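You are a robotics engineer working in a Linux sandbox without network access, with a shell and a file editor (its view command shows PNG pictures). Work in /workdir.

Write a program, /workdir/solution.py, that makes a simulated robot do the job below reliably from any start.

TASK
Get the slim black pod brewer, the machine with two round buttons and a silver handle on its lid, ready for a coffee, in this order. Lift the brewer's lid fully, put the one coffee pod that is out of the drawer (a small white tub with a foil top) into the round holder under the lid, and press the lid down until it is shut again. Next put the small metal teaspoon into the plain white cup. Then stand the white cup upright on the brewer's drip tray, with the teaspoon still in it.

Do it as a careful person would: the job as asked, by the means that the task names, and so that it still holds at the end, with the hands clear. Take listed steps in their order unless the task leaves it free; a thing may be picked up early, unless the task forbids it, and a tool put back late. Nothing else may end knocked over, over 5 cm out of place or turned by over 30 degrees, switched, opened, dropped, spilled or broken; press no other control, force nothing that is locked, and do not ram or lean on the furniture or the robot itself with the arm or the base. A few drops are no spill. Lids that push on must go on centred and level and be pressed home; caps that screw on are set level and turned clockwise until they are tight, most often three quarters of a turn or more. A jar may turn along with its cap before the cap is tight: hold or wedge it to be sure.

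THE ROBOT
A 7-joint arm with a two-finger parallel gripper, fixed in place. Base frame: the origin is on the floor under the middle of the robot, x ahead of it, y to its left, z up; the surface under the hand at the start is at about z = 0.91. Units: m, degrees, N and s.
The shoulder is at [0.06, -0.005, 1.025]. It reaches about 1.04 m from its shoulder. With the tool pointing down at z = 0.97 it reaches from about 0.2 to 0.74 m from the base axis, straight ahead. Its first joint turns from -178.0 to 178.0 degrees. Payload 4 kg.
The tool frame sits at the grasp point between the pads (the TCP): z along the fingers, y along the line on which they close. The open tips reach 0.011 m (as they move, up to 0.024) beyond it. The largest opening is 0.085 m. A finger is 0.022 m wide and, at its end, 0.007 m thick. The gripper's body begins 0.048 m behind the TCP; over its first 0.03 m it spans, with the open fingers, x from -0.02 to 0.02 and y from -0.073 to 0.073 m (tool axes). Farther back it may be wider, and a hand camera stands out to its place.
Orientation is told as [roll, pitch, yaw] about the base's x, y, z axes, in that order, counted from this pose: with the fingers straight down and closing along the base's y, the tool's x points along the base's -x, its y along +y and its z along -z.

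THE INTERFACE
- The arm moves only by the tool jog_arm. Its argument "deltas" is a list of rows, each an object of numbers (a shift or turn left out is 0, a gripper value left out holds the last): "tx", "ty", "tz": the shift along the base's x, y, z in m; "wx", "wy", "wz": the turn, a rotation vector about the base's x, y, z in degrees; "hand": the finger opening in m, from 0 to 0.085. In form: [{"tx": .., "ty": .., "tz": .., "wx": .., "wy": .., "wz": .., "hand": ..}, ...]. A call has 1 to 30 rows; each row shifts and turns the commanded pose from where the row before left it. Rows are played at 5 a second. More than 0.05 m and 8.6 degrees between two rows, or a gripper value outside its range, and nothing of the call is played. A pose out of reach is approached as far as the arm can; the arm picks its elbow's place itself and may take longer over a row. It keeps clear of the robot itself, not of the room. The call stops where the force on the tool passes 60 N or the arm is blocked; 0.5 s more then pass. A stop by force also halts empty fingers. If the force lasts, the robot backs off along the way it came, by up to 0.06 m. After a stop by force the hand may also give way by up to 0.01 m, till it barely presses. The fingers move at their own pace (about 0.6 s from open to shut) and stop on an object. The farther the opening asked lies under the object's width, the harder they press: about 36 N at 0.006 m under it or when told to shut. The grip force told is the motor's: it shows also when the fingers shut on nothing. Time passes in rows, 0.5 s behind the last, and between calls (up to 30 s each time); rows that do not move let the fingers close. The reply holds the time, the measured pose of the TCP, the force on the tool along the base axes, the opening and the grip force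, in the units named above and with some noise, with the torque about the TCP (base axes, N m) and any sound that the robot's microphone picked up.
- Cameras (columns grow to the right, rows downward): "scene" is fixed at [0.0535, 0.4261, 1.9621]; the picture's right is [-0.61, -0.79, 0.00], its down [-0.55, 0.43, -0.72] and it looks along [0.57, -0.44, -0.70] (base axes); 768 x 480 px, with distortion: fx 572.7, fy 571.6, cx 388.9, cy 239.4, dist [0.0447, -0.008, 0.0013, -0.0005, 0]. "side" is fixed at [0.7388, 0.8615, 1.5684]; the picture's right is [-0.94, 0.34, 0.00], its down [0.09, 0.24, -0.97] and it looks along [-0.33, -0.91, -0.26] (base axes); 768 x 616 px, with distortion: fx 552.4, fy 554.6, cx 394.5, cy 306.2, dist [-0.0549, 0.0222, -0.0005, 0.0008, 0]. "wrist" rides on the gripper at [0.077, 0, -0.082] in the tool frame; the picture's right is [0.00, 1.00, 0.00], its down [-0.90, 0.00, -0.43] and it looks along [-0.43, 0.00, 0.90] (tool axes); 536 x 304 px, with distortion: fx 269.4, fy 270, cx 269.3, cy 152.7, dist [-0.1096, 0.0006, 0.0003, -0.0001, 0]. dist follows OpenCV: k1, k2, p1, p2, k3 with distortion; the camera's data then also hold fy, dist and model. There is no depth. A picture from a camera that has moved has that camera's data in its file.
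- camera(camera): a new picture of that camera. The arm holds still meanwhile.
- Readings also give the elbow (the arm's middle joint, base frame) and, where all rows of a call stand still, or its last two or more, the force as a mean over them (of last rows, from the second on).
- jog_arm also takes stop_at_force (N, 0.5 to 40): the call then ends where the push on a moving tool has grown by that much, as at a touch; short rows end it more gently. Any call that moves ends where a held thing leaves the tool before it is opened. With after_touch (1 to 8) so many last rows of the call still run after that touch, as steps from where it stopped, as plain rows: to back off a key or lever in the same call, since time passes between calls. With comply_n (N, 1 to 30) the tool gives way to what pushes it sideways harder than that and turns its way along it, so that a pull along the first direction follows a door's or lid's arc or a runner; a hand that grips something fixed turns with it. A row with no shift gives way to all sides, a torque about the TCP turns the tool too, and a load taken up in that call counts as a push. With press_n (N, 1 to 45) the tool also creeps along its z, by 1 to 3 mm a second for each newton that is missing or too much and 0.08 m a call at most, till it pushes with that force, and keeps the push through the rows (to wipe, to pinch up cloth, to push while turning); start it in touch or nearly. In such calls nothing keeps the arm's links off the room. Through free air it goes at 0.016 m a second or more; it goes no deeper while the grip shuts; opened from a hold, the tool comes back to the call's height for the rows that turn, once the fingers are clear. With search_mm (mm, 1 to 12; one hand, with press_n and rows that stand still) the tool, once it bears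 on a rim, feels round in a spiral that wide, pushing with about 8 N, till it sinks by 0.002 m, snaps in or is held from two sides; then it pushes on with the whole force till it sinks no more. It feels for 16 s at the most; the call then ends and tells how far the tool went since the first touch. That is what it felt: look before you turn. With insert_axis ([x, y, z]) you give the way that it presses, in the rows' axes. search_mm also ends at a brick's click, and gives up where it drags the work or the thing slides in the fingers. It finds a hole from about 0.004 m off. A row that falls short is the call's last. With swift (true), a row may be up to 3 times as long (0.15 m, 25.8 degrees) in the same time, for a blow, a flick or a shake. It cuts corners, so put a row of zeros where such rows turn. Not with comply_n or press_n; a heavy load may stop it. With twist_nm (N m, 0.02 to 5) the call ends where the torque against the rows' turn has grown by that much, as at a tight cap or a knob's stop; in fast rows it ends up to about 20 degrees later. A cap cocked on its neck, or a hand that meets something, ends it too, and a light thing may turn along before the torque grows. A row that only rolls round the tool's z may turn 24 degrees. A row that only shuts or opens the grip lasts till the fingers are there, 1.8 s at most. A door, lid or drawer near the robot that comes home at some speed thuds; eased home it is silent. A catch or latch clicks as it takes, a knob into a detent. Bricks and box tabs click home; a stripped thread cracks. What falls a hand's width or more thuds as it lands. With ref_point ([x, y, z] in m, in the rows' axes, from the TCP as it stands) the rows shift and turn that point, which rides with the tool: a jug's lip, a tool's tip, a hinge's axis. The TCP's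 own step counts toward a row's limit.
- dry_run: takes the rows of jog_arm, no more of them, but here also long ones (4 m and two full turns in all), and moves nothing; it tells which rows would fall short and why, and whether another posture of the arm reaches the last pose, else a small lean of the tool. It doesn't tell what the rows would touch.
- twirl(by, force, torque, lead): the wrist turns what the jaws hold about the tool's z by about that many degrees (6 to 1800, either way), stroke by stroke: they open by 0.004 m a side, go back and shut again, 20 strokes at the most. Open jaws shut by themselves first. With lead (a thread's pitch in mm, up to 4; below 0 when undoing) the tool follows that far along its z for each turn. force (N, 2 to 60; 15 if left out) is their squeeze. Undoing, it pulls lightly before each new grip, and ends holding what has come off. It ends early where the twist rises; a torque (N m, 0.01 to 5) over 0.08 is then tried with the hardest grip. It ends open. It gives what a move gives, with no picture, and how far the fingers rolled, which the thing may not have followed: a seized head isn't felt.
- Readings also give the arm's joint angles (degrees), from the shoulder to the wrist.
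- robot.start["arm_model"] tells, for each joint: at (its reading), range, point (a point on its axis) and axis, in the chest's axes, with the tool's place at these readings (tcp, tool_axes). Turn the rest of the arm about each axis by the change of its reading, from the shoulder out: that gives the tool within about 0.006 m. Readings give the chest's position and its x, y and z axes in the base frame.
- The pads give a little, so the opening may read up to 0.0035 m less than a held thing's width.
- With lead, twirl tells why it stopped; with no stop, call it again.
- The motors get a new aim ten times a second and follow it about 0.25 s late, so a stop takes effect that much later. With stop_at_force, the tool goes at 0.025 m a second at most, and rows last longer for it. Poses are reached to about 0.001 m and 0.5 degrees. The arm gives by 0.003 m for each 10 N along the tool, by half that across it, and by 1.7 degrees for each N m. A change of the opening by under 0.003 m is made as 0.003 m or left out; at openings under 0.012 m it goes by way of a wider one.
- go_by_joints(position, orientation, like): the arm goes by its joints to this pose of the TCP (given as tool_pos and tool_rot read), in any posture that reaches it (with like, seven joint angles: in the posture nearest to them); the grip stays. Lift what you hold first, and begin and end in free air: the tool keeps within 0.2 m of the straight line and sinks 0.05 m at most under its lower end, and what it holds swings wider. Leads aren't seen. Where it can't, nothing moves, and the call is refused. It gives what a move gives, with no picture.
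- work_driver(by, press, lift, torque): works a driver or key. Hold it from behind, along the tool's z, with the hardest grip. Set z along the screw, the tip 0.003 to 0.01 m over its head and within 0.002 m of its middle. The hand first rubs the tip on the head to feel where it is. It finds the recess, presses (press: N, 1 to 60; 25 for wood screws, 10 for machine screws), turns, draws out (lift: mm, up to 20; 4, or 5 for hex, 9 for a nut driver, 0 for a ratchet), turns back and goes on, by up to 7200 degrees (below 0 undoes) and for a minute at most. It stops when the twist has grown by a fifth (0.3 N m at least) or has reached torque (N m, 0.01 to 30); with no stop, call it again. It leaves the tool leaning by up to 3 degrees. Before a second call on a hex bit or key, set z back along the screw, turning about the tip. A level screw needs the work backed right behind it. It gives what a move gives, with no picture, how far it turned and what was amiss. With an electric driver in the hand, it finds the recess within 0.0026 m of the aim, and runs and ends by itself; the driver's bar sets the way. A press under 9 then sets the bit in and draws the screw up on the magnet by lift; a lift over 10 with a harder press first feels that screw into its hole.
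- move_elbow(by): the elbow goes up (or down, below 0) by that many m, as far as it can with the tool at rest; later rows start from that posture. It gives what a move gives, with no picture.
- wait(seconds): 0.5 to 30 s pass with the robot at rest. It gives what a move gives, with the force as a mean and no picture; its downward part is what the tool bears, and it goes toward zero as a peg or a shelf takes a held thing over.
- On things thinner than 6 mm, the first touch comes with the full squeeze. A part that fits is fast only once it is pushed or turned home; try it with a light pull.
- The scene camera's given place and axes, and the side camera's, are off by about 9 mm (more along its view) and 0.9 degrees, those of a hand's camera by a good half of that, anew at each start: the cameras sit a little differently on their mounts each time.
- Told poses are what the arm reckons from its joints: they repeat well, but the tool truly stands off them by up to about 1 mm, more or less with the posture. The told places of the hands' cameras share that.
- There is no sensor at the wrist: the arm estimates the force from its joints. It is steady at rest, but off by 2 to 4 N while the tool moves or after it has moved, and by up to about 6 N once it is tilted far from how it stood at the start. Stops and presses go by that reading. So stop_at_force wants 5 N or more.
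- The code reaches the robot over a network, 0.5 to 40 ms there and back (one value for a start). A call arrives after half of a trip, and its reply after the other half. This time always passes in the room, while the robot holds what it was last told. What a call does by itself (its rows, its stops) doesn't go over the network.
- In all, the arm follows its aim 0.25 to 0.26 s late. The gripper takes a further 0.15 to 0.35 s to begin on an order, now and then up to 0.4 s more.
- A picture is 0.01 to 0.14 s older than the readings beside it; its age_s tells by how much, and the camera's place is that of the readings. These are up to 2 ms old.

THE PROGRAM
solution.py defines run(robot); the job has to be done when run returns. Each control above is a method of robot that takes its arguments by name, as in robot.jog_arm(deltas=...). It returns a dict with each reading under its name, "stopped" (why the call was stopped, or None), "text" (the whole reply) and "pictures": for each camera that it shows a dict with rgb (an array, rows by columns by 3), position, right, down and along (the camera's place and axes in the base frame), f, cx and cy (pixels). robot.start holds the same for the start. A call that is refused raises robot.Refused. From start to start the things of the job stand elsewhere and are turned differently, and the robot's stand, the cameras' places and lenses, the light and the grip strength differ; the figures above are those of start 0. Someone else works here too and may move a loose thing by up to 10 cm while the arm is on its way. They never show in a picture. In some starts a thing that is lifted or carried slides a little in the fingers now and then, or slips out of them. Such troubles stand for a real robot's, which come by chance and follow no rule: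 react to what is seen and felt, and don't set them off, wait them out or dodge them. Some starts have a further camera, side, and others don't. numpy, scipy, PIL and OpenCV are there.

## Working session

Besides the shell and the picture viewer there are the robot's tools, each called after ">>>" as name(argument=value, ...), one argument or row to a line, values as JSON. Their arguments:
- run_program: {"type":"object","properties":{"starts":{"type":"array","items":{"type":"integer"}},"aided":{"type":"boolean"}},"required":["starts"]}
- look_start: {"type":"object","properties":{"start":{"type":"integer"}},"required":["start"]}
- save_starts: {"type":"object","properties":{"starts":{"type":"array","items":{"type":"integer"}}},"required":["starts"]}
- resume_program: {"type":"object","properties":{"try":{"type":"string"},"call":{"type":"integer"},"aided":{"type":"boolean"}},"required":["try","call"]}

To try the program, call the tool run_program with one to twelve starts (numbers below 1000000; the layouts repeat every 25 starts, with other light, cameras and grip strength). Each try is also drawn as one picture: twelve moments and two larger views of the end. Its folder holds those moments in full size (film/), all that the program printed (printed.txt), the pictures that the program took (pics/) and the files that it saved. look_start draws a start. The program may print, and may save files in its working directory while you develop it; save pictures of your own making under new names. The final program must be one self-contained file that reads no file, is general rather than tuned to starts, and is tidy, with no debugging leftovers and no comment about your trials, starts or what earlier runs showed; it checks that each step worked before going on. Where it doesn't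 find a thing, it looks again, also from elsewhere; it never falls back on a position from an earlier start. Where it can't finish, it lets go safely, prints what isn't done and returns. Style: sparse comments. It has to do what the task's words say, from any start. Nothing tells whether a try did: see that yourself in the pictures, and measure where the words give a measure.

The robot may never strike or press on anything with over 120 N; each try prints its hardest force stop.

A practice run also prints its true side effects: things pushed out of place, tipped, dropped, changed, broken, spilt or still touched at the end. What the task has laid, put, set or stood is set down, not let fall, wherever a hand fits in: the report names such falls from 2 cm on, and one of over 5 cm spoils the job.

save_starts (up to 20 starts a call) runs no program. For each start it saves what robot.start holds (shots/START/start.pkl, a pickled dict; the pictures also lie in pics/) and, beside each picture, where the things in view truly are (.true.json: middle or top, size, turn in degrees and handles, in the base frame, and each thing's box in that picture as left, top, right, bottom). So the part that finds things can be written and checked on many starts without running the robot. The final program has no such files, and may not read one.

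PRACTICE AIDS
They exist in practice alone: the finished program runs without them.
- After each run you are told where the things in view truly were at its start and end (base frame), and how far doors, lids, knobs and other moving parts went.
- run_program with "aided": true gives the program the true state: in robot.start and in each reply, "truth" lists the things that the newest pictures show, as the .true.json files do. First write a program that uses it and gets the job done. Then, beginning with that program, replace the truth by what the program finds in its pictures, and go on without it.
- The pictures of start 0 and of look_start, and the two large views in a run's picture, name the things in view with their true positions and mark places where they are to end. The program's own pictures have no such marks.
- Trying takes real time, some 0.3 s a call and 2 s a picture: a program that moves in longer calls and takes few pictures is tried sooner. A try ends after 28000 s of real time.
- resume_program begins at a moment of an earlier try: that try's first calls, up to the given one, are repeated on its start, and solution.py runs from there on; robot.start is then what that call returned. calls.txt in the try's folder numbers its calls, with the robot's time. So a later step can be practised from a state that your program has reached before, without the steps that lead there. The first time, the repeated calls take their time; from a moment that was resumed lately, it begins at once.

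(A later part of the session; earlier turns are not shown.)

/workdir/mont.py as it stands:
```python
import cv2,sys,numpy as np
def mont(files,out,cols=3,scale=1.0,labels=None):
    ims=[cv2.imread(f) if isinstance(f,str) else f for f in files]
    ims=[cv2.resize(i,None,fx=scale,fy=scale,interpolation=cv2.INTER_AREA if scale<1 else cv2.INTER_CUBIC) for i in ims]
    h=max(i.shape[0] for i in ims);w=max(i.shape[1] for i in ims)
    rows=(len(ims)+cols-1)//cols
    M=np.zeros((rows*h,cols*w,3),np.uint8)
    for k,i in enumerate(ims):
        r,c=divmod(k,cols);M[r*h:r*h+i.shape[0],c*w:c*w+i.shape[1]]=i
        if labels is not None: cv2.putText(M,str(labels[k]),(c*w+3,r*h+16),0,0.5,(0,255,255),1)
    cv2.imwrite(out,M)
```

View /workdir/v/a.png

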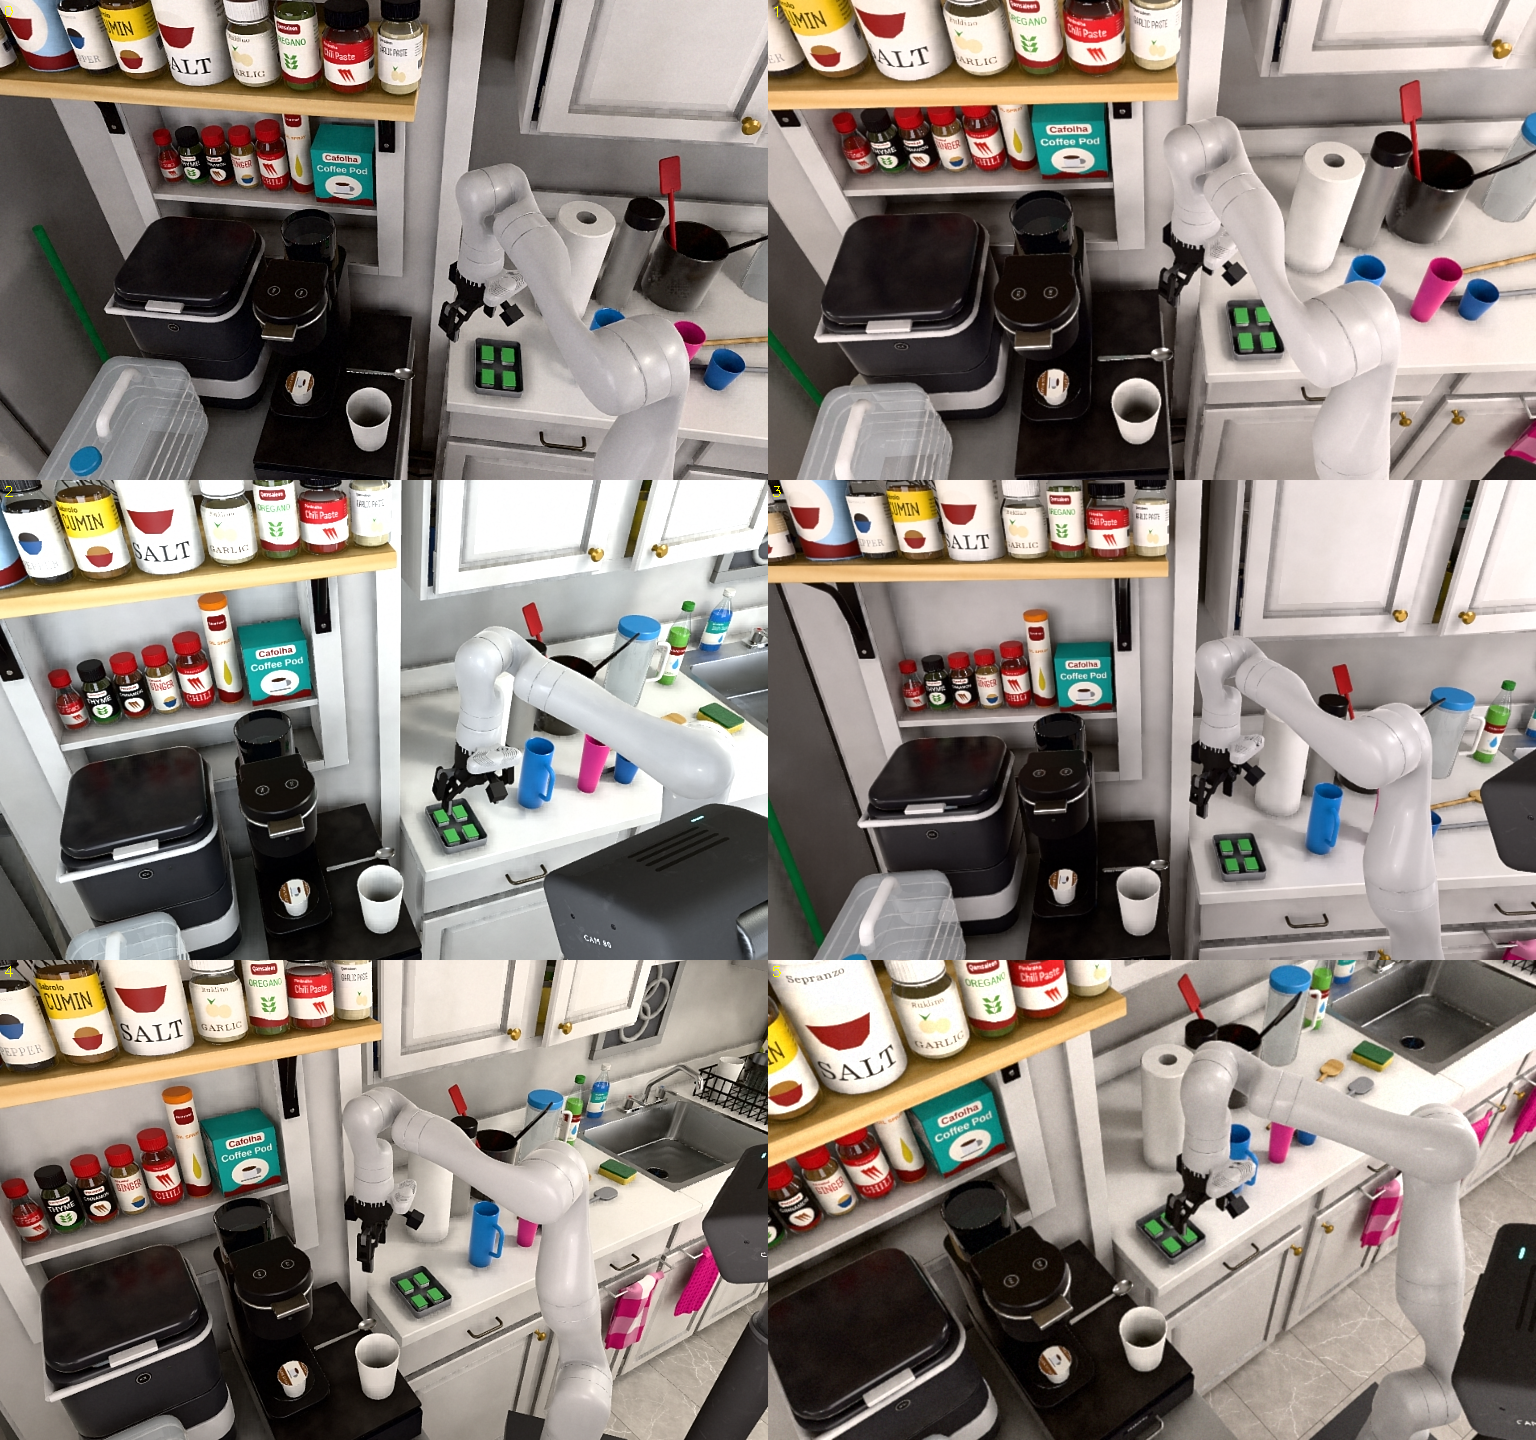

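```bash
cd /workdir; cat > tab.py <<'E'
import json,pickle,glob,os,numpy as np
for s in range(40):
    d=pickle.load(open(f'shots/{s}/start.pkl','rb'))
    th={}
    for f in glob.glob(f'shots/{s}/pics/*.true.json'):
        for t in json.load(open(f))['things']: th[t['name']]=t
    b=th['pod brewer']; yaw=np.radians(b['yaw']-90); R=np.array([[np.cos(yaw),np.sin(yaw)],[-np.sin(yaw),np.cos(yaw)]])
    c=np.array(b['centre'][:2])
    def L(n):
        if n not in th: return None
        t=th[n]; return (np.round(R@(np.array(t['centre'][:2])-c),3).tolist(),t['centre'][2],round((t['yaw']-np.degrees(yaw))%360))
    print(s,list(d['pictures'])[2:],b['centre'],b['yaw'],[ (n[:6],L(n)) for n in ['dark roast pod','teaspoon','coffee cup']], d['pictures']['scene']['rgb'].shape[:2],d['pictures']['wrist']['rgb'].shape[:2],d['pictures']['wrist']['f'])
E
python3 tab.py; python3 - <<'E'
import json,glob
names=set()
for f in glob.glob('/workdir/shots/*/pics/*.true.json'):
    for t in json.load(open(f))['things']: names.add(t['name'])
print(names)
E
```

```text
0 ['side'] [0.679, 0.134, 1.131] -135.0 [('dark r', ([0.091, 0.0], 1.043, 0)), ('teaspo', ([0.015, 0.135], 1.007, 0)), ('coffee', ([0.145, 0.135], 1.053, 0))] (480, 768) (304, 536) 269.4
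1 ['side'] [0.608, 0.064, 1.131] -135.0 [('dark r', ([0.09, 0.001], 1.043, 0)), ('teaspo', ([0.015, 0.135], 1.007, 0)), ('coffee', ([0.145, 0.135], 1.053, 0))] (480, 768) (304, 536) 269.4
2 ['side'] [0.535, 0.425, 1.131] -90.0 [('dark r', ([0.09, -0.0], 1.043, 0)), ('teaspo', ([0.015, 0.135], 1.007, 0)), ('coffee', ([0.145, 0.135], 1.053, 0))] (480, 768) (304, 536) 269.4
3 ['side'] [0.679, 0.134, 1.131] -135.0 [('dark r', ([0.091, 0.0], 1.043, 0)), ('teaspo', ([0.015, 0.135], 1.007, 0)), ('coffee', ([0.145, 0.135], 1.053, 0))] (480, 768) (304, 536) 269.4
4 ['side'] [0.608, 0.064, 1.131] -135.0 [('dark r', ([0.09, 0.001], 1.043, 0)), ('teaspo', ([0.015, 0.135], 1.007, 0)), ('coffee', ([0.145, 0.135], 1.053, 0))] (480, 768) (304, 536) 269.4
5 ['side'] [0.535, 0.425, 1.131] -90.0 [('dark r', ([0.09, -0.0], 1.043, 0)), ('teaspo', ([0.015, 0.135], 1.007, 0)), ('coffee', ([0.145, 0.135], 1.053, 0))] (480, 768) (304, 536) 269.4
6 ['side'] [0.679, 0.134, 1.131] -135.0 [('dark r', ([0.091, 0.0], 1.043, 0)), ('teaspo', ([0.015, 0.135], 1.007, 0)), ('coffee', ([0.145, 0.135], 1.053, 0))] (480, 768) (304, 536) 269.4
7 ['side'] [0.608, 0.064, 1.131] -135.0 [('dark r', ([0.09, 0.001], 1.043, 0)), ('teaspo', ([0.015, 0.135], 1.007, 0)), ('coffee', ([0.145, 0.135], 1.053, 0))] (480, 768) (304, 536) 269.4
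8 ['side'] [0.535, 0.425, 1.131] -90.0 [('dark r', ([0.09, -0.0], 1.043, 0)), ('teaspo', ([0.015, 0.135], 1.007, 0)), ('coffee', ([0.145, 0.135], 1.053, 0))] (480, 768) (304, 536) 269.4
9 ['side'] [0.679, 0.134, 1.131] -135.0 [('dark r', ([0.091, 0.0], 1.043, 0)), ('teaspo', ([0.015, 0.135], 1.007, 0)), ('coffee', ([0.145, 0.135], 1.053, 0))] (480, 768) (304, 536) 269.4
10 ['side'] [0.608, 0.064, 1.131] -135.0 [('dark r', ([0.09, 0.001], 1.043, 0)), ('teaspo', ([0.015, 0.135], 1.007, 0)), ('coffee', ([0.145, 0.135], 1.053, 0))] (480, 768) (304, 536) 269.4
11 ['side'] [0.535, 0.425, 1.131] -90.0 [('dark r', ([0.09, -0.0], 1.043, 0)), ('teaspo', ([0.015, 0.135], 1.007, 0)), ('coffee', ([0.145, 0.135], 1.053, 0))] (480, 768) (304, 536) 269.4
12 ['side'] [0.679, 0.134, 1.131] -135.0 [('dark r', ([0.091, 0.0], 1.043, 0)), ('teaspo', ([0.015, 0.135], 1.007, 0)), ('coffee', ([0.145, 0.135], 1.053, 0))] (480, 768) (304, 536) 269.4
13 ['side'] [0.608, 0.064, 1.131] -135.0 [('dark r', ([0.09, 0.001], 1.043, 0)), ('teaspo', ([0.015, 0.135], 1.007, 0)), ('coffee', ([0.145, 0.135], 1.053, 0))] (480, 768) (304, 536) 269.4
14 ['side'] [0.535, 0.425, 1.131] -90.0 [('dark r', ([0.09, -0.0], 1.043, 0)), ('teaspo', ([0.015, 0.135], 1.007, 0)), ('coffee', ([0.145, 0.135], 1.053, 0))] (480, 768) (304, 536) 269.4
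15 ['side'] [0.679, 0.134, 1.131] -135.0 [('dark r', ([0.091, 0.0], 1.043, 0)), ('teaspo', ([0.015, 0.135], 1.007, 0)), ('coffee', ([0.145, 0.135], 1.053, 0))] (480, 768) (304, 536) 269.4
16 ['side'] [0.608, 0.064, 1.131] -135.0 [('dark r', ([0.09, 0.001], 1.043, 0)), ('teaspo', ([0.015, 0.135], 1.007, 0)), ('coffee', ([0.145, 0.135], 1.053, 0))] (480, 768) (304, 536) 269.4
17 ['side'] [0.535, 0.425, 1.131] -90.0 [('dark r', ([0.09, -0.0], 1.043, 0)), ('teaspo', ([0.015, 0.135], 1.007, 0)), ('coffee', ([0.145, 0.135], 1.053, 0))] (480, 768) (304, 536) 269.4
18 ['side'] [0.679, 0.134, 1.131] -135.0 [('dark r', ([0.091, 0.0], 1.043, 0)), ('teaspo', ([0.015, 0.135], 1.007, 0)), ('coffee', ([0.145, 0.135], 1.053, 0))] (480, 768) (304, 536) 269.4
19 ['side'] [0.608, 0.064, 1.131] -135.0 [('dark r', ([0.09, 0.001], 1.043, 0)), ('teaspo', ([0.015, 0.135], 1.007, 0)), ('coffee', ([0.145, 0.135], 1.053, 0))] (480, 768) (304, 536) 269.4
20 ['side'] [0.535, 0.425, 1.131] -90.0 [('dark r', ([0.09, -0.0], 1.043, 0)), ('teaspo', ([0.015, 0.135], 1.007, 0)), ('coffee', ([0.145, 0.135], 1.053, 0))] (480, 768) (304, 536) 269.4
21 ['side'] [0.535, 0.425, 1.131] -90.0 [('dark r', ([0.09, -0.0], 1.043, 0)), ('teaspo', ([0.015, 0.135], 1.007, 0)), ('coffee', ([0.145, 0.135], 1.053, 0))] (480, 768) (304, 536) 269.4
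22 ['side'] [0.535, 0.425, 1.131] -90.0 [('dark r', ([0.09, -0.0], 1.043, 0)), ('teaspo', ([0.015, 0.135], 1.007, 0)), ('coffee', ([0.145, 0.135], 1.053, 0))] (480, 768) (304, 536) 269.4
23 ['side'] [0.535, 0.425, 1.131] -90.0 [('dark r', ([0.09, -0.0], 1.043, 0)), ('teaspo', ([0.015, 0.135], 1.007, 0)), ('coffee', ([0.145, 0.135], 1.053, 0))] (480, 768) (304, 536) 269.4
24 ['side'] [0.535, 0.425, 1.131] -90.0 [('dark r', ([0.09, -0.0], 1.043, 0)), ('teaspo', ([0.015, 0.135], 1.007, 0)), ('coffee', ([0.145, 0.135], 1.053, 0))] (480, 768) (304, 536) 269.4
25 ['side'] [0.679, 0.134, 1.131] -135.0 [('dark r', ([0.091, 0.0], 1.043, 0)), ('teaspo', ([0.015, 0.135], 1.007, 0)), ('coffee', ([0.145, 0.135], 1.053, 0))] (480, 768) (304, 536) 269.4
26 ['side'] [0.608, 0.064, 1.131] -135.0 [('dark r', ([0.09, 0.001], 1.043, 0)), ('teaspo', ([0.015, 0.135], 1.007, 0)), ('coffee', ([0.145, 0.135], 1.053, 0))] (480, 768) (304, 536) 269.4
27 ['side'] [0.535, 0.425, 1.131] -90.0 [('dark r', ([0.09, -0.0], 1.043, 0)), ('teaspo', ([0.015, 0.135], 1.007, 0)), ('coffee', ([0.145, 0.135], 1.053, 0))] (480, 768) (304, 536) 269.4
28 ['side'] [0.679, 0.134, 1.131] -135.0 [('dark r', ([0.091, 0.0], 1.043, 0)), ('teaspo', ([0.015, 0.135], 1.007, 0)), ('coffee', ([0.145, 0.135], 1.053, 0))] (480, 768) (304, 536) 269.4
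29 ['side'] [0.608, 0.064, 1.131] -135.0 [('dark r', ([0.09, 0.001], 1.043, 0)), ('teaspo', ([0.015, 0.135], 1.007, 0)), ('coffee', ([0.145, 0.135], 1.053, 0))] (480, 768) (304, 536) 269.4
30 ['side'] [0.535, 0.425, 1.131] -90.0 [('dark r', ([0.09, -0.0], 1.043, 0)), ('teaspo', ([0.015, 0.135], 1.007, 0)), ('coffee', ([0.145, 0.135], 1.053, 0))] (480, 768) (304, 536) 269.4
31 ['side'] [0.679, 0.134, 1.131] -135.0 [('dark r', ([0.091, 0.0], 1.043, 0)), ('teaspo', ([0.015, 0.135], 1.007, 0)), ('coffee', ([0.145, 0.135], 1.053, 0))] (480, 768) (304, 536) 269.4
32 ['side'] [0.608, 0.064, 1.131] -135.0 [('dark r', ([0.09, 0.001], 1.043, 0)), ('teaspo', ([0.015, 0.135], 1.007, 0)), ('coffee', ([0.145, 0.135], 1.053, 0))] (480, 768) (304, 536) 269.4
33 ['side'] [0.535, 0.425, 1.131] -90.0 [('dark r', ([0.09, -0.0], 1.043, 0)), ('teaspo', ([0.015, 0.135], 1.007, 0)), ('coffee', ([0.145, 0.135], 1.053, 0))] (480, 768) (304, 536) 269.4
34 ['side'] [0.679, 0.134, 1.131] -135.0 [('dark r', ([0.091, 0.0], 1.043, 0)), ('teaspo', ([0.015, 0.135], 1.007, 0)), ('coffee', ([0.145, 0.135], 1.053, 0))] (480, 768) (304, 536) 269.4
35 ['side'] [0.608, 0.064, 1.131] -135.0 [('dark r', ([0.09, 0.001], 1.043, 0)), ('teaspo', ([0.015, 0.135], 1.007, 0)), ('coffee', ([0.145, 0.135], 1.053, 0))] (480, 768) (304, 536) 269.4
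36 ['side'] [0.535, 0.425, 1.131] -90.0 [('dark r', ([0.09, -0.0], 1.043, 0)), ('teaspo', ([0.015, 0.135], 1.007, 0)), ('coffee', ([0.145, 0.135], 1.053, 0))] (480, 768) (304, 536) 269.4
37 ['side'] [0.679, 0.134, 1.131] -135.0 [('dark r', ([0.091, 0.0], 1.043, 0)), ('teaspo', ([0.015, 0.135], 1.007, 0)), ('coffee', ([0.145, 0.135], 1.053, 0))] (480, 768) (304, 536) 269.4
38 ['side'] [0.608, 0.064, 1.131] -135.0 [('dark r', ([0.09, 0.001], 1.043, 0)), ('teaspo', ([0.015, 0.135], 1.007, 0)), ('coffee', ([0.145, 0.135], 1.053, 0))] (480, 768) (304, 536) 269.4
39 ['side'] [0.535, 0.425, 1.131] -90.0 [('dark r', ([0.09, -0.0], 1.043, 0)), ('teaspo', ([0.015, 0.135], 1.007, 0)), ('coffee', ([0.145, 0.135], 1.053, 0))] (480, 768) (304, 536) 269.4
{'dishwasher tablet', 'blue tumbler', 'dark roast pod', "brewer's drip tray", 'pod brewer', 'pod drawer', 'pod stand', 'teaspoon', 'large cup button', 'tablet tray', 'hazelnut pod', 'coffee pod box', 'brewer tank', 'brewer lid', 'decaf pod', 'coffee cup'}
```

View /workdir/v/b.png

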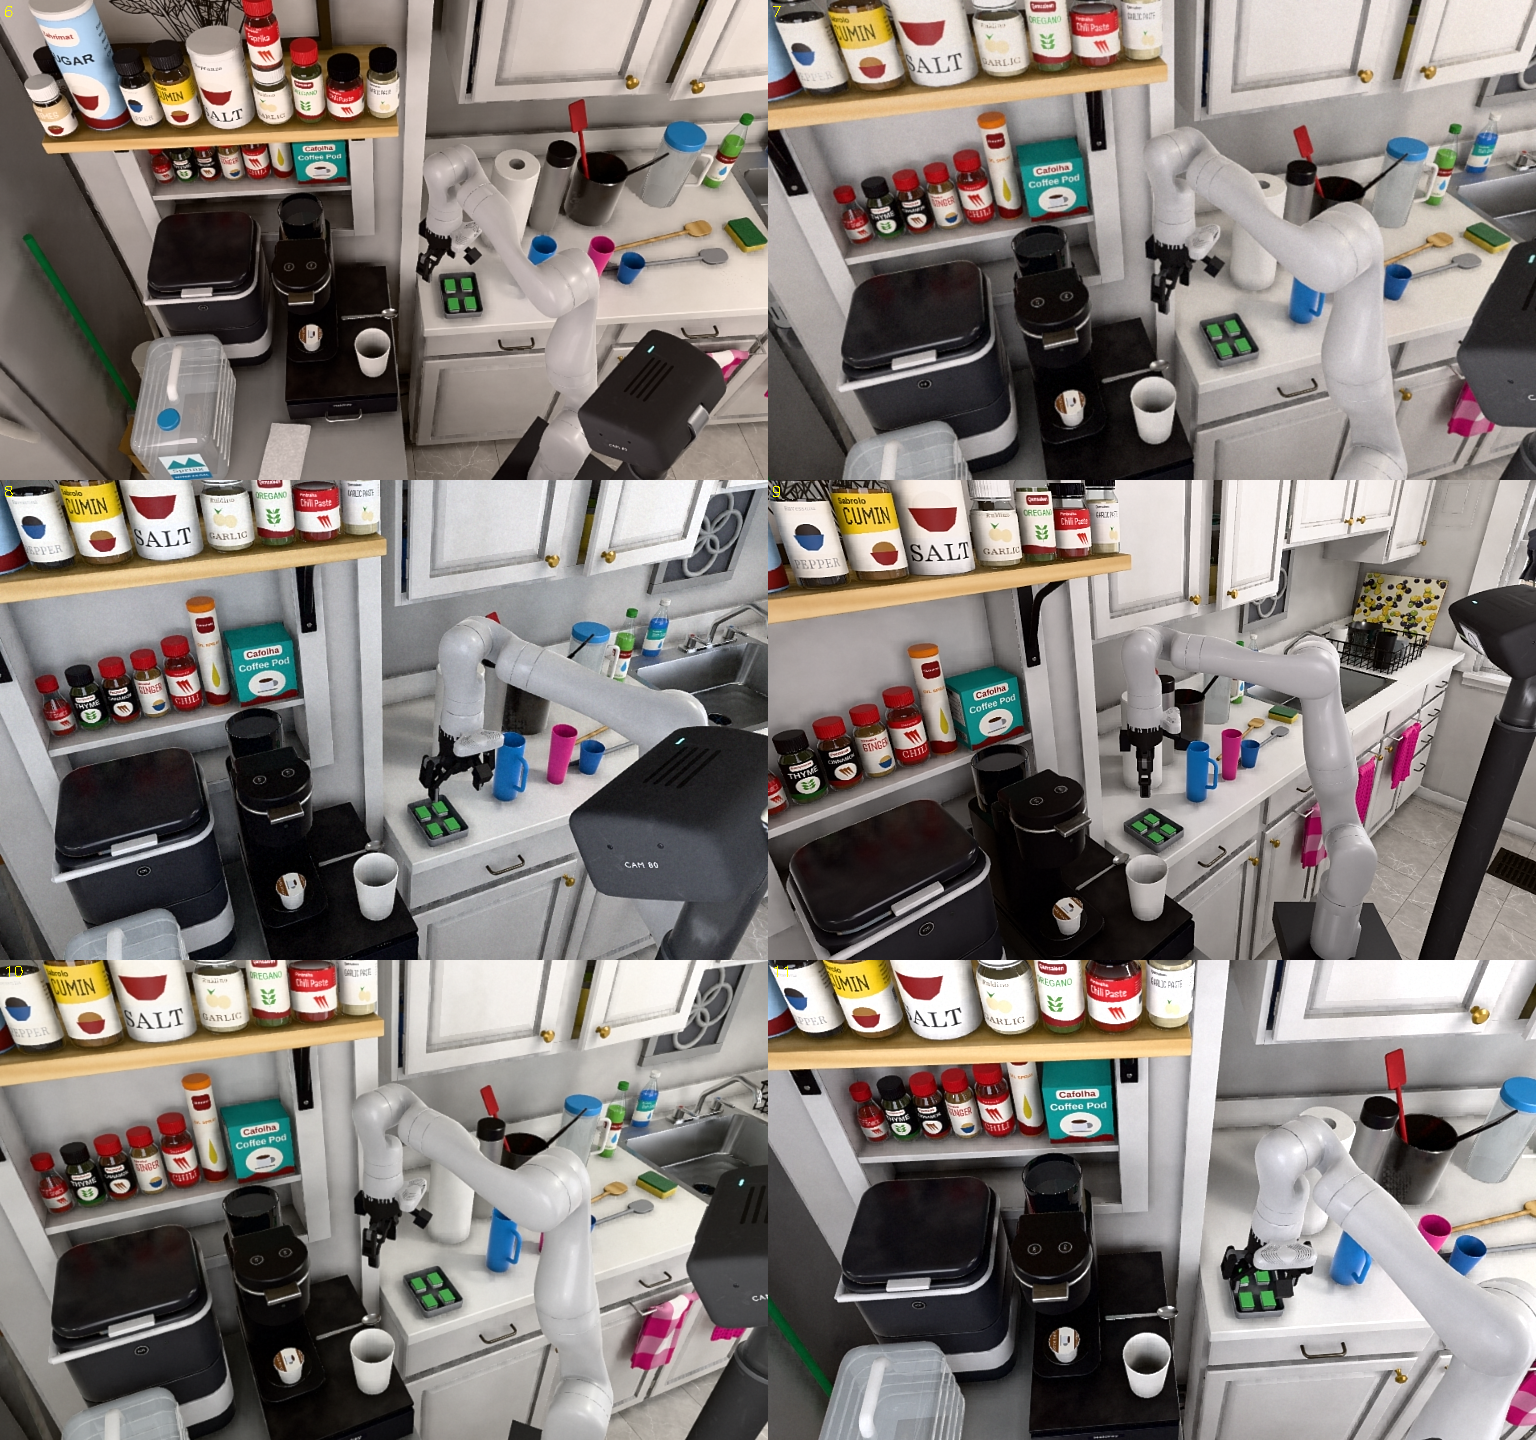

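```bash
cd /workdir; python3 -c "
from mont import *
mont([f'shots/{s}/pics/000_side.png' for s in range(0,4)],'v/a.png',2,1,range(4))
mont([f'shots/{s}/pics/000_side.png' for s in range(4,40)],'v/b.png',6,0.36,range(4,40))
"
```

```text
(no output)
```

View /workdir/v/a.png

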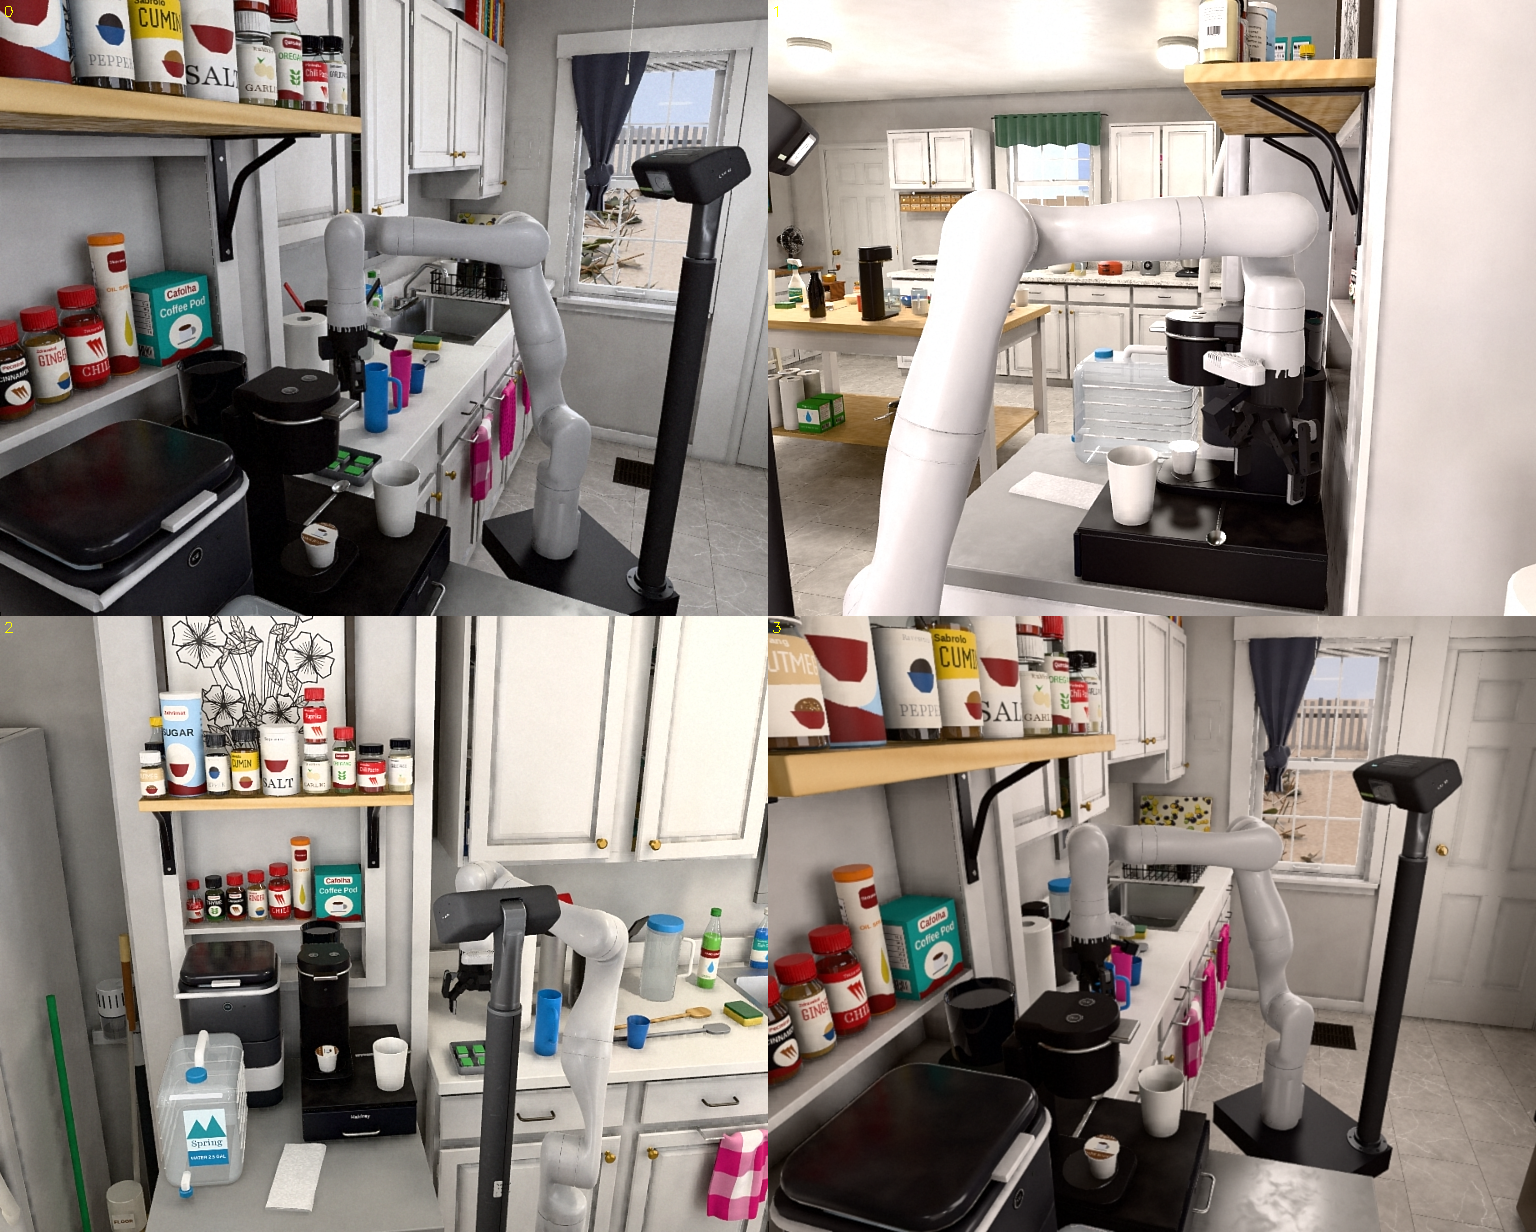

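View /workdir/v/b.png

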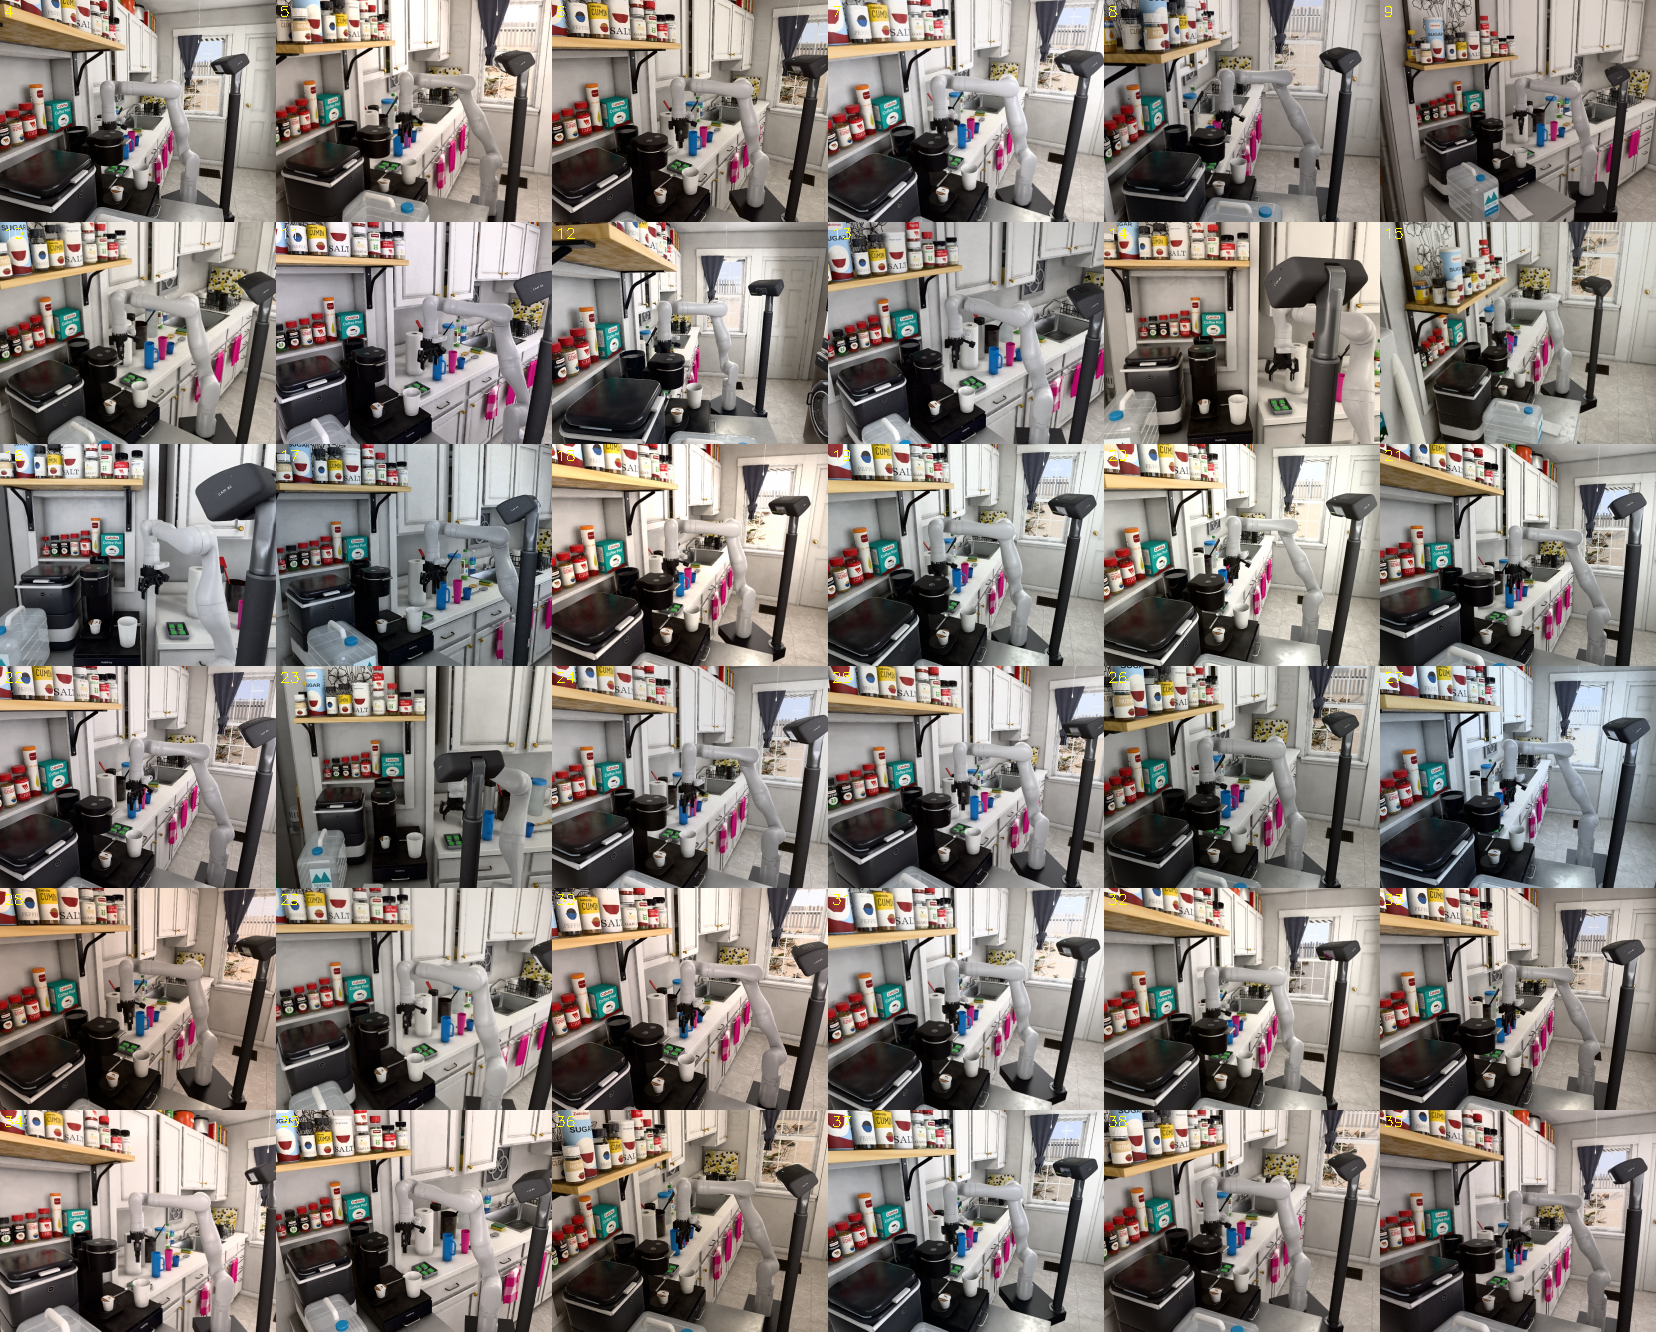

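```bash
cd /workdir; mkdir -p dev; mv mont.py tab.py dev/; cat > dev/geo.py <<'E'
import json,pickle,glob,numpy as np,cv2
FR={0:(0.6788,0.1344,135),1:(0.6081,0.0636,135),2:(0.535,0.425,180)}
def truth(s):
    th={}
    for f in glob.glob(f'/workdir/shots/{s}/pics/*.true.json'):
        for t in json.load(open(f))['things']: th[t['name']]=t
    return th
def frame(s):
    b=truth(s)['pod brewer']; yaw=np.radians(b['yaw']-90)
    R=np.array([[np.cos(yaw),-np.sin(yaw),0],[np.sin(yaw),np.cos(yaw),0],[0,0,1]])
    return R,np.array([*b['centre'][:2],0])
def start(s): return pickle.load(open(f'/workdir/shots/{s}/start.pkl','rb'))
class Cam:
    def __init__(s,p,fr=None):
        s.R=np.array([p['right'],p['down'],p['along']],float); s.t=np.array(p['position'],float)
        if fr is not None:
            s.R=s.R@fr[0]; s.t=fr[0].T@(s.t-fr[1])
        s.K=np.array([[p['f'],0,p['cx']],[0,p.get('fy',p['f']),p['cy']],[0,0,1.]]); s.d=np.array(p.get('dist',[0]*5),float); s.rgb=p.get('rgb')
    def proj(s,P):
        P=np.asarray(P,float).reshape(-1,3); X=(P-s.t)@s.R.T
        return cv2.projectPoints(X,np.zeros(3),np.zeros(3),s.K,s.d)[0].reshape(-1,2)
    def ray(s,px):
        n=cv2.undistortPoints(np.asarray(px,float).reshape(-1,1,2),s.K,s.d).reshape(-1,2)
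        d=np.c_[n,np.ones(len(n))]@s.R
        return d/np.linalg.norm(d,axis=1)[:,None]
    def onz(s,px,z):
        d=s.ray(px); return s.t+d*((z-s.t[2])/d[:,2])[:,None]
def tri(obs):
    A=np.zeros((3,3));b=np.zeros(3)
    for c,px in obs:
        d=c.ray(px)[0];M=np.eye(3)-np.outer(d,d);A+=M;b+=M@c.t
    P=np.linalg.solve(A,b)
    return P,[float(np.round(np.linalg.norm(c.proj(P)[0]-px),1)) for c,px in obs]
def cam(s,n): return Cam(start(s)['pictures'][n],frame(s))
def loadcam(png,fr=None):
    p=json.load(open(png[:-4]+'.json')); p['rgb']=cv2.imread(png)[:,:,::-1].copy(); return Cam(p,fr)
E
cd dev; python3 - <<'E'
from geo import *
np.set_printoptions(precision=3,suppress=True)
C=lambda s,n='scene':cam(s,n)
print('shelf front right top',tri([(C(0),(416,104)),(C(2),(393,548-480)),(C(3),(1167-768,560-480)),(C(0,'side'),(360,117)),(C(1,'side'),(1185-768,64)),(C(2,'side'),(413,797-616))]))
print('shelf front right bot',tri([(C(0),(414,121)),(C(2),(393,567-480)),(C(3),(1167-768,576-480)),(C(0,'side'),(360,132)),(C(1,'side'),(1185-768,84)),(C(2,'side'),(413,806-616))]))
print('shelf back right bot',tri([(C(1,'side'),(1375-768,84)),(C(2,'side'),(400,800-616))]))
print('bracket low',tri([(C(0,'side'),(226,260)),(C(1,'side'),(1358-768,242)),(C(2,'side'),(374,867-616)),(C(2),(324,633-480))]))
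print('jug cap',tri([(C(0),(85,459)),(C(6),(168,418)),(C(2,'side'),(196,1073-616)),(C(1,'side'),(1103-768,351))]))
print('jug handle back',tri([(C(0),(132,371)),(C(6),(179,347)),(C(2,'side'),(204,1033-616))]))
print('icemaker handle',tri([(C(0),(165,307)),(C(6),(197,291)),(C(2),(135,850-480)),(C(0,'side'),(189,510))]))
print('icemaker front right',tri([(C(0),(238,316)),(C(6),(252,300)),(C(2),(213,838-480))]))
print('mast head',tri([(C(0,'side'),(692,174)),(C(3,'side'),(1408-768,783-616))]))
print('mast foot',tri([(C(0,'side'),(650,580)),(C(3,'side'),(1370-768,1142-616))]))
print('cart front right', C(6).onz([(405,479),(398,410),(300,479)],0.92), C(1,'side').onz([(1034-768,434),(948-768,566),(1326-768,610)],0.92))
print('jug', C(2,'side').onz([(160,1185-616),(242,1180-616)],0.92))
print('counter corner', C(0).onz([(448,405),(440,320)],0.91), C(6).onz([(422,322)],0.91))
for s in range(3):
    R,t=frame(s); print(s,'shoulder',R.T@(np.array([.06,0,1.025])-t),'tool',R.T@(np.array(start(s)['tool_pos'])-t))
print(np.array([C(s).t for s in range(40)]))
E
```

```text
shelf front right top (array([0.061, 0.197, 1.619]), [7.0, 3.3, 4.9, 6.0, 5.6, 4.0])
shelf front right bot (array([0.062, 0.196, 1.597]), [7.6, 3.0, 5.2, 6.3, 6.1, 2.5])
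shelf back right bot (array([-0.161,  0.205,  1.573]), [13.9, 6.4])
bracket low (array([-0.158,  0.139,  1.402]), [3.0, 5.1, 0.8, 5.8])
jug cap (array([ 0.304, -0.252,  1.146]), [14.1, 7.1, 0.8, 2.8])
jug handle back (array([ 0.165, -0.247,  1.158]), [9.6, 7.9, 0.4])
icemaker handle (array([ 0.081, -0.209,  1.223]), [8.4, 8.5, 4.0, 2.8])
icemaker front right (array([ 0.059, -0.106,  1.175]), [3.2, 1.7, 2.1])
mast head (array([0.522, 0.546, 1.532]), [8.9, 8.2])
mast foot (array([0.553, 0.532, 0.704]), [5.6, 5.0])
cart front right [[ 0.359  0.185  0.92 ]
 [ 0.205  0.184  0.92 ]
 [ 0.34  -0.034  0.92 ]] [[ 0.492 -0.321  0.92 ]
 [ 0.41   0.203  0.92 ]
 [-0.142  0.196  0.92 ]]
jug [[ 0.336 -0.339  0.92 ]
 [ 0.34  -0.179  0.92 ]]
counter corner [[ 0.036  0.278  0.91 ]
 [-0.177  0.249  0.91 ]] [[-0.029  0.266  0.91 ]]
0 shoulder [0.343 0.532 1.025] tool [-0.03   0.3    1.129]
1 shoulder [0.342 0.433 1.025] tool [-0.052  0.236  1.129]
2 shoulder [0.475 0.425 1.025] tool [0.046 0.339 1.13 ]
[[ 0.649  0.236  1.962]
 [ 0.589  0.138  2.009]
 [ 0.753 -0.035  1.913]
 [ 0.807  0.108  1.788]
 [ 0.688 -0.153  1.847]
 [ 0.576 -0.166  2.002]
 [ 0.832  0.113  2.265]
 [ 0.722 -0.011  1.87 ]
 [ 0.779 -0.104  1.858]
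 [ 0.651 -0.34   1.731]
 [ 0.717 -0.082  1.85 ]
 [ 0.656  0.103  2.019]
 [ 0.631 -0.079  1.94 ]
 [ 0.679  0.022  1.923]
 [ 0.582 -0.158  2.002]
 [ 0.501 -0.462  1.732]
 [ 0.57  -0.245  1.899]
 [ 0.496 -0.396  1.889]
 [ 0.636  0.306  1.959]
 [ 1.051  0.114  2.044]
 [ 0.708  0.057  1.975]
 [ 0.744 -1.105  2.133]
 [ 1.065 -0.376  1.923]
 [ 0.596 -0.276  1.924]
 [ 0.803 -0.396  2.186]
 [ 0.702  0.029  1.906]
 [ 0.598  0.122  2.002]
 [ 0.806  0.001  1.865]
 [ 0.842 -0.11   2.224]
 [ 1.049  0.191  2.045]
 [ 0.842 -0.415  2.142]
 [ 0.777 -0.01   1.806]
 [ 0.581 -0.089  1.973]
 [ 0.792 -0.07   1.858]
 [ 0.681  0.058  1.932]
 [ 0.81   0.227  1.77 ]
 [ 0.754 -0.273  1.771]
 [ 0.605  0.028  1.99 ]
 [ 0.811  0.188  1.774]
 [ 0.771  0.053  1.915]]
```

```bash
cd /workdir/dev; python3 - <<'E'
from mont import *
from geo import *
def crop(s,n,P,r,sc):
    c=cam(s,n); x,y=c.proj(P)[0].astype(int); im=c.rgb[:,:,::-1]
    im=cv2.copyMakeBorder(im,r,r,r,r,0)[y:y+2*r,x:x+2*r]
    im=(255*(im/255.)**0.55).astype(np.uint8)
    return cv2.resize(im,None,fx=sc,fy=sc,interpolation=cv2.INTER_CUBIC)
mont([crop(s,n,[0.08,0.04,1.15],130,2.5) for s,n in [(0,'side'),(1,'side'),(3,'side'),(2,'scene'),(12,'side'),(16,'side')]],'../v/a.png',3)
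mont([f'../shots/{s}/pics/000_scene.png' for s in range(12,40)],'../v/b.png',5,0.42,range(12,40))
E
```

```text
(no output)
```

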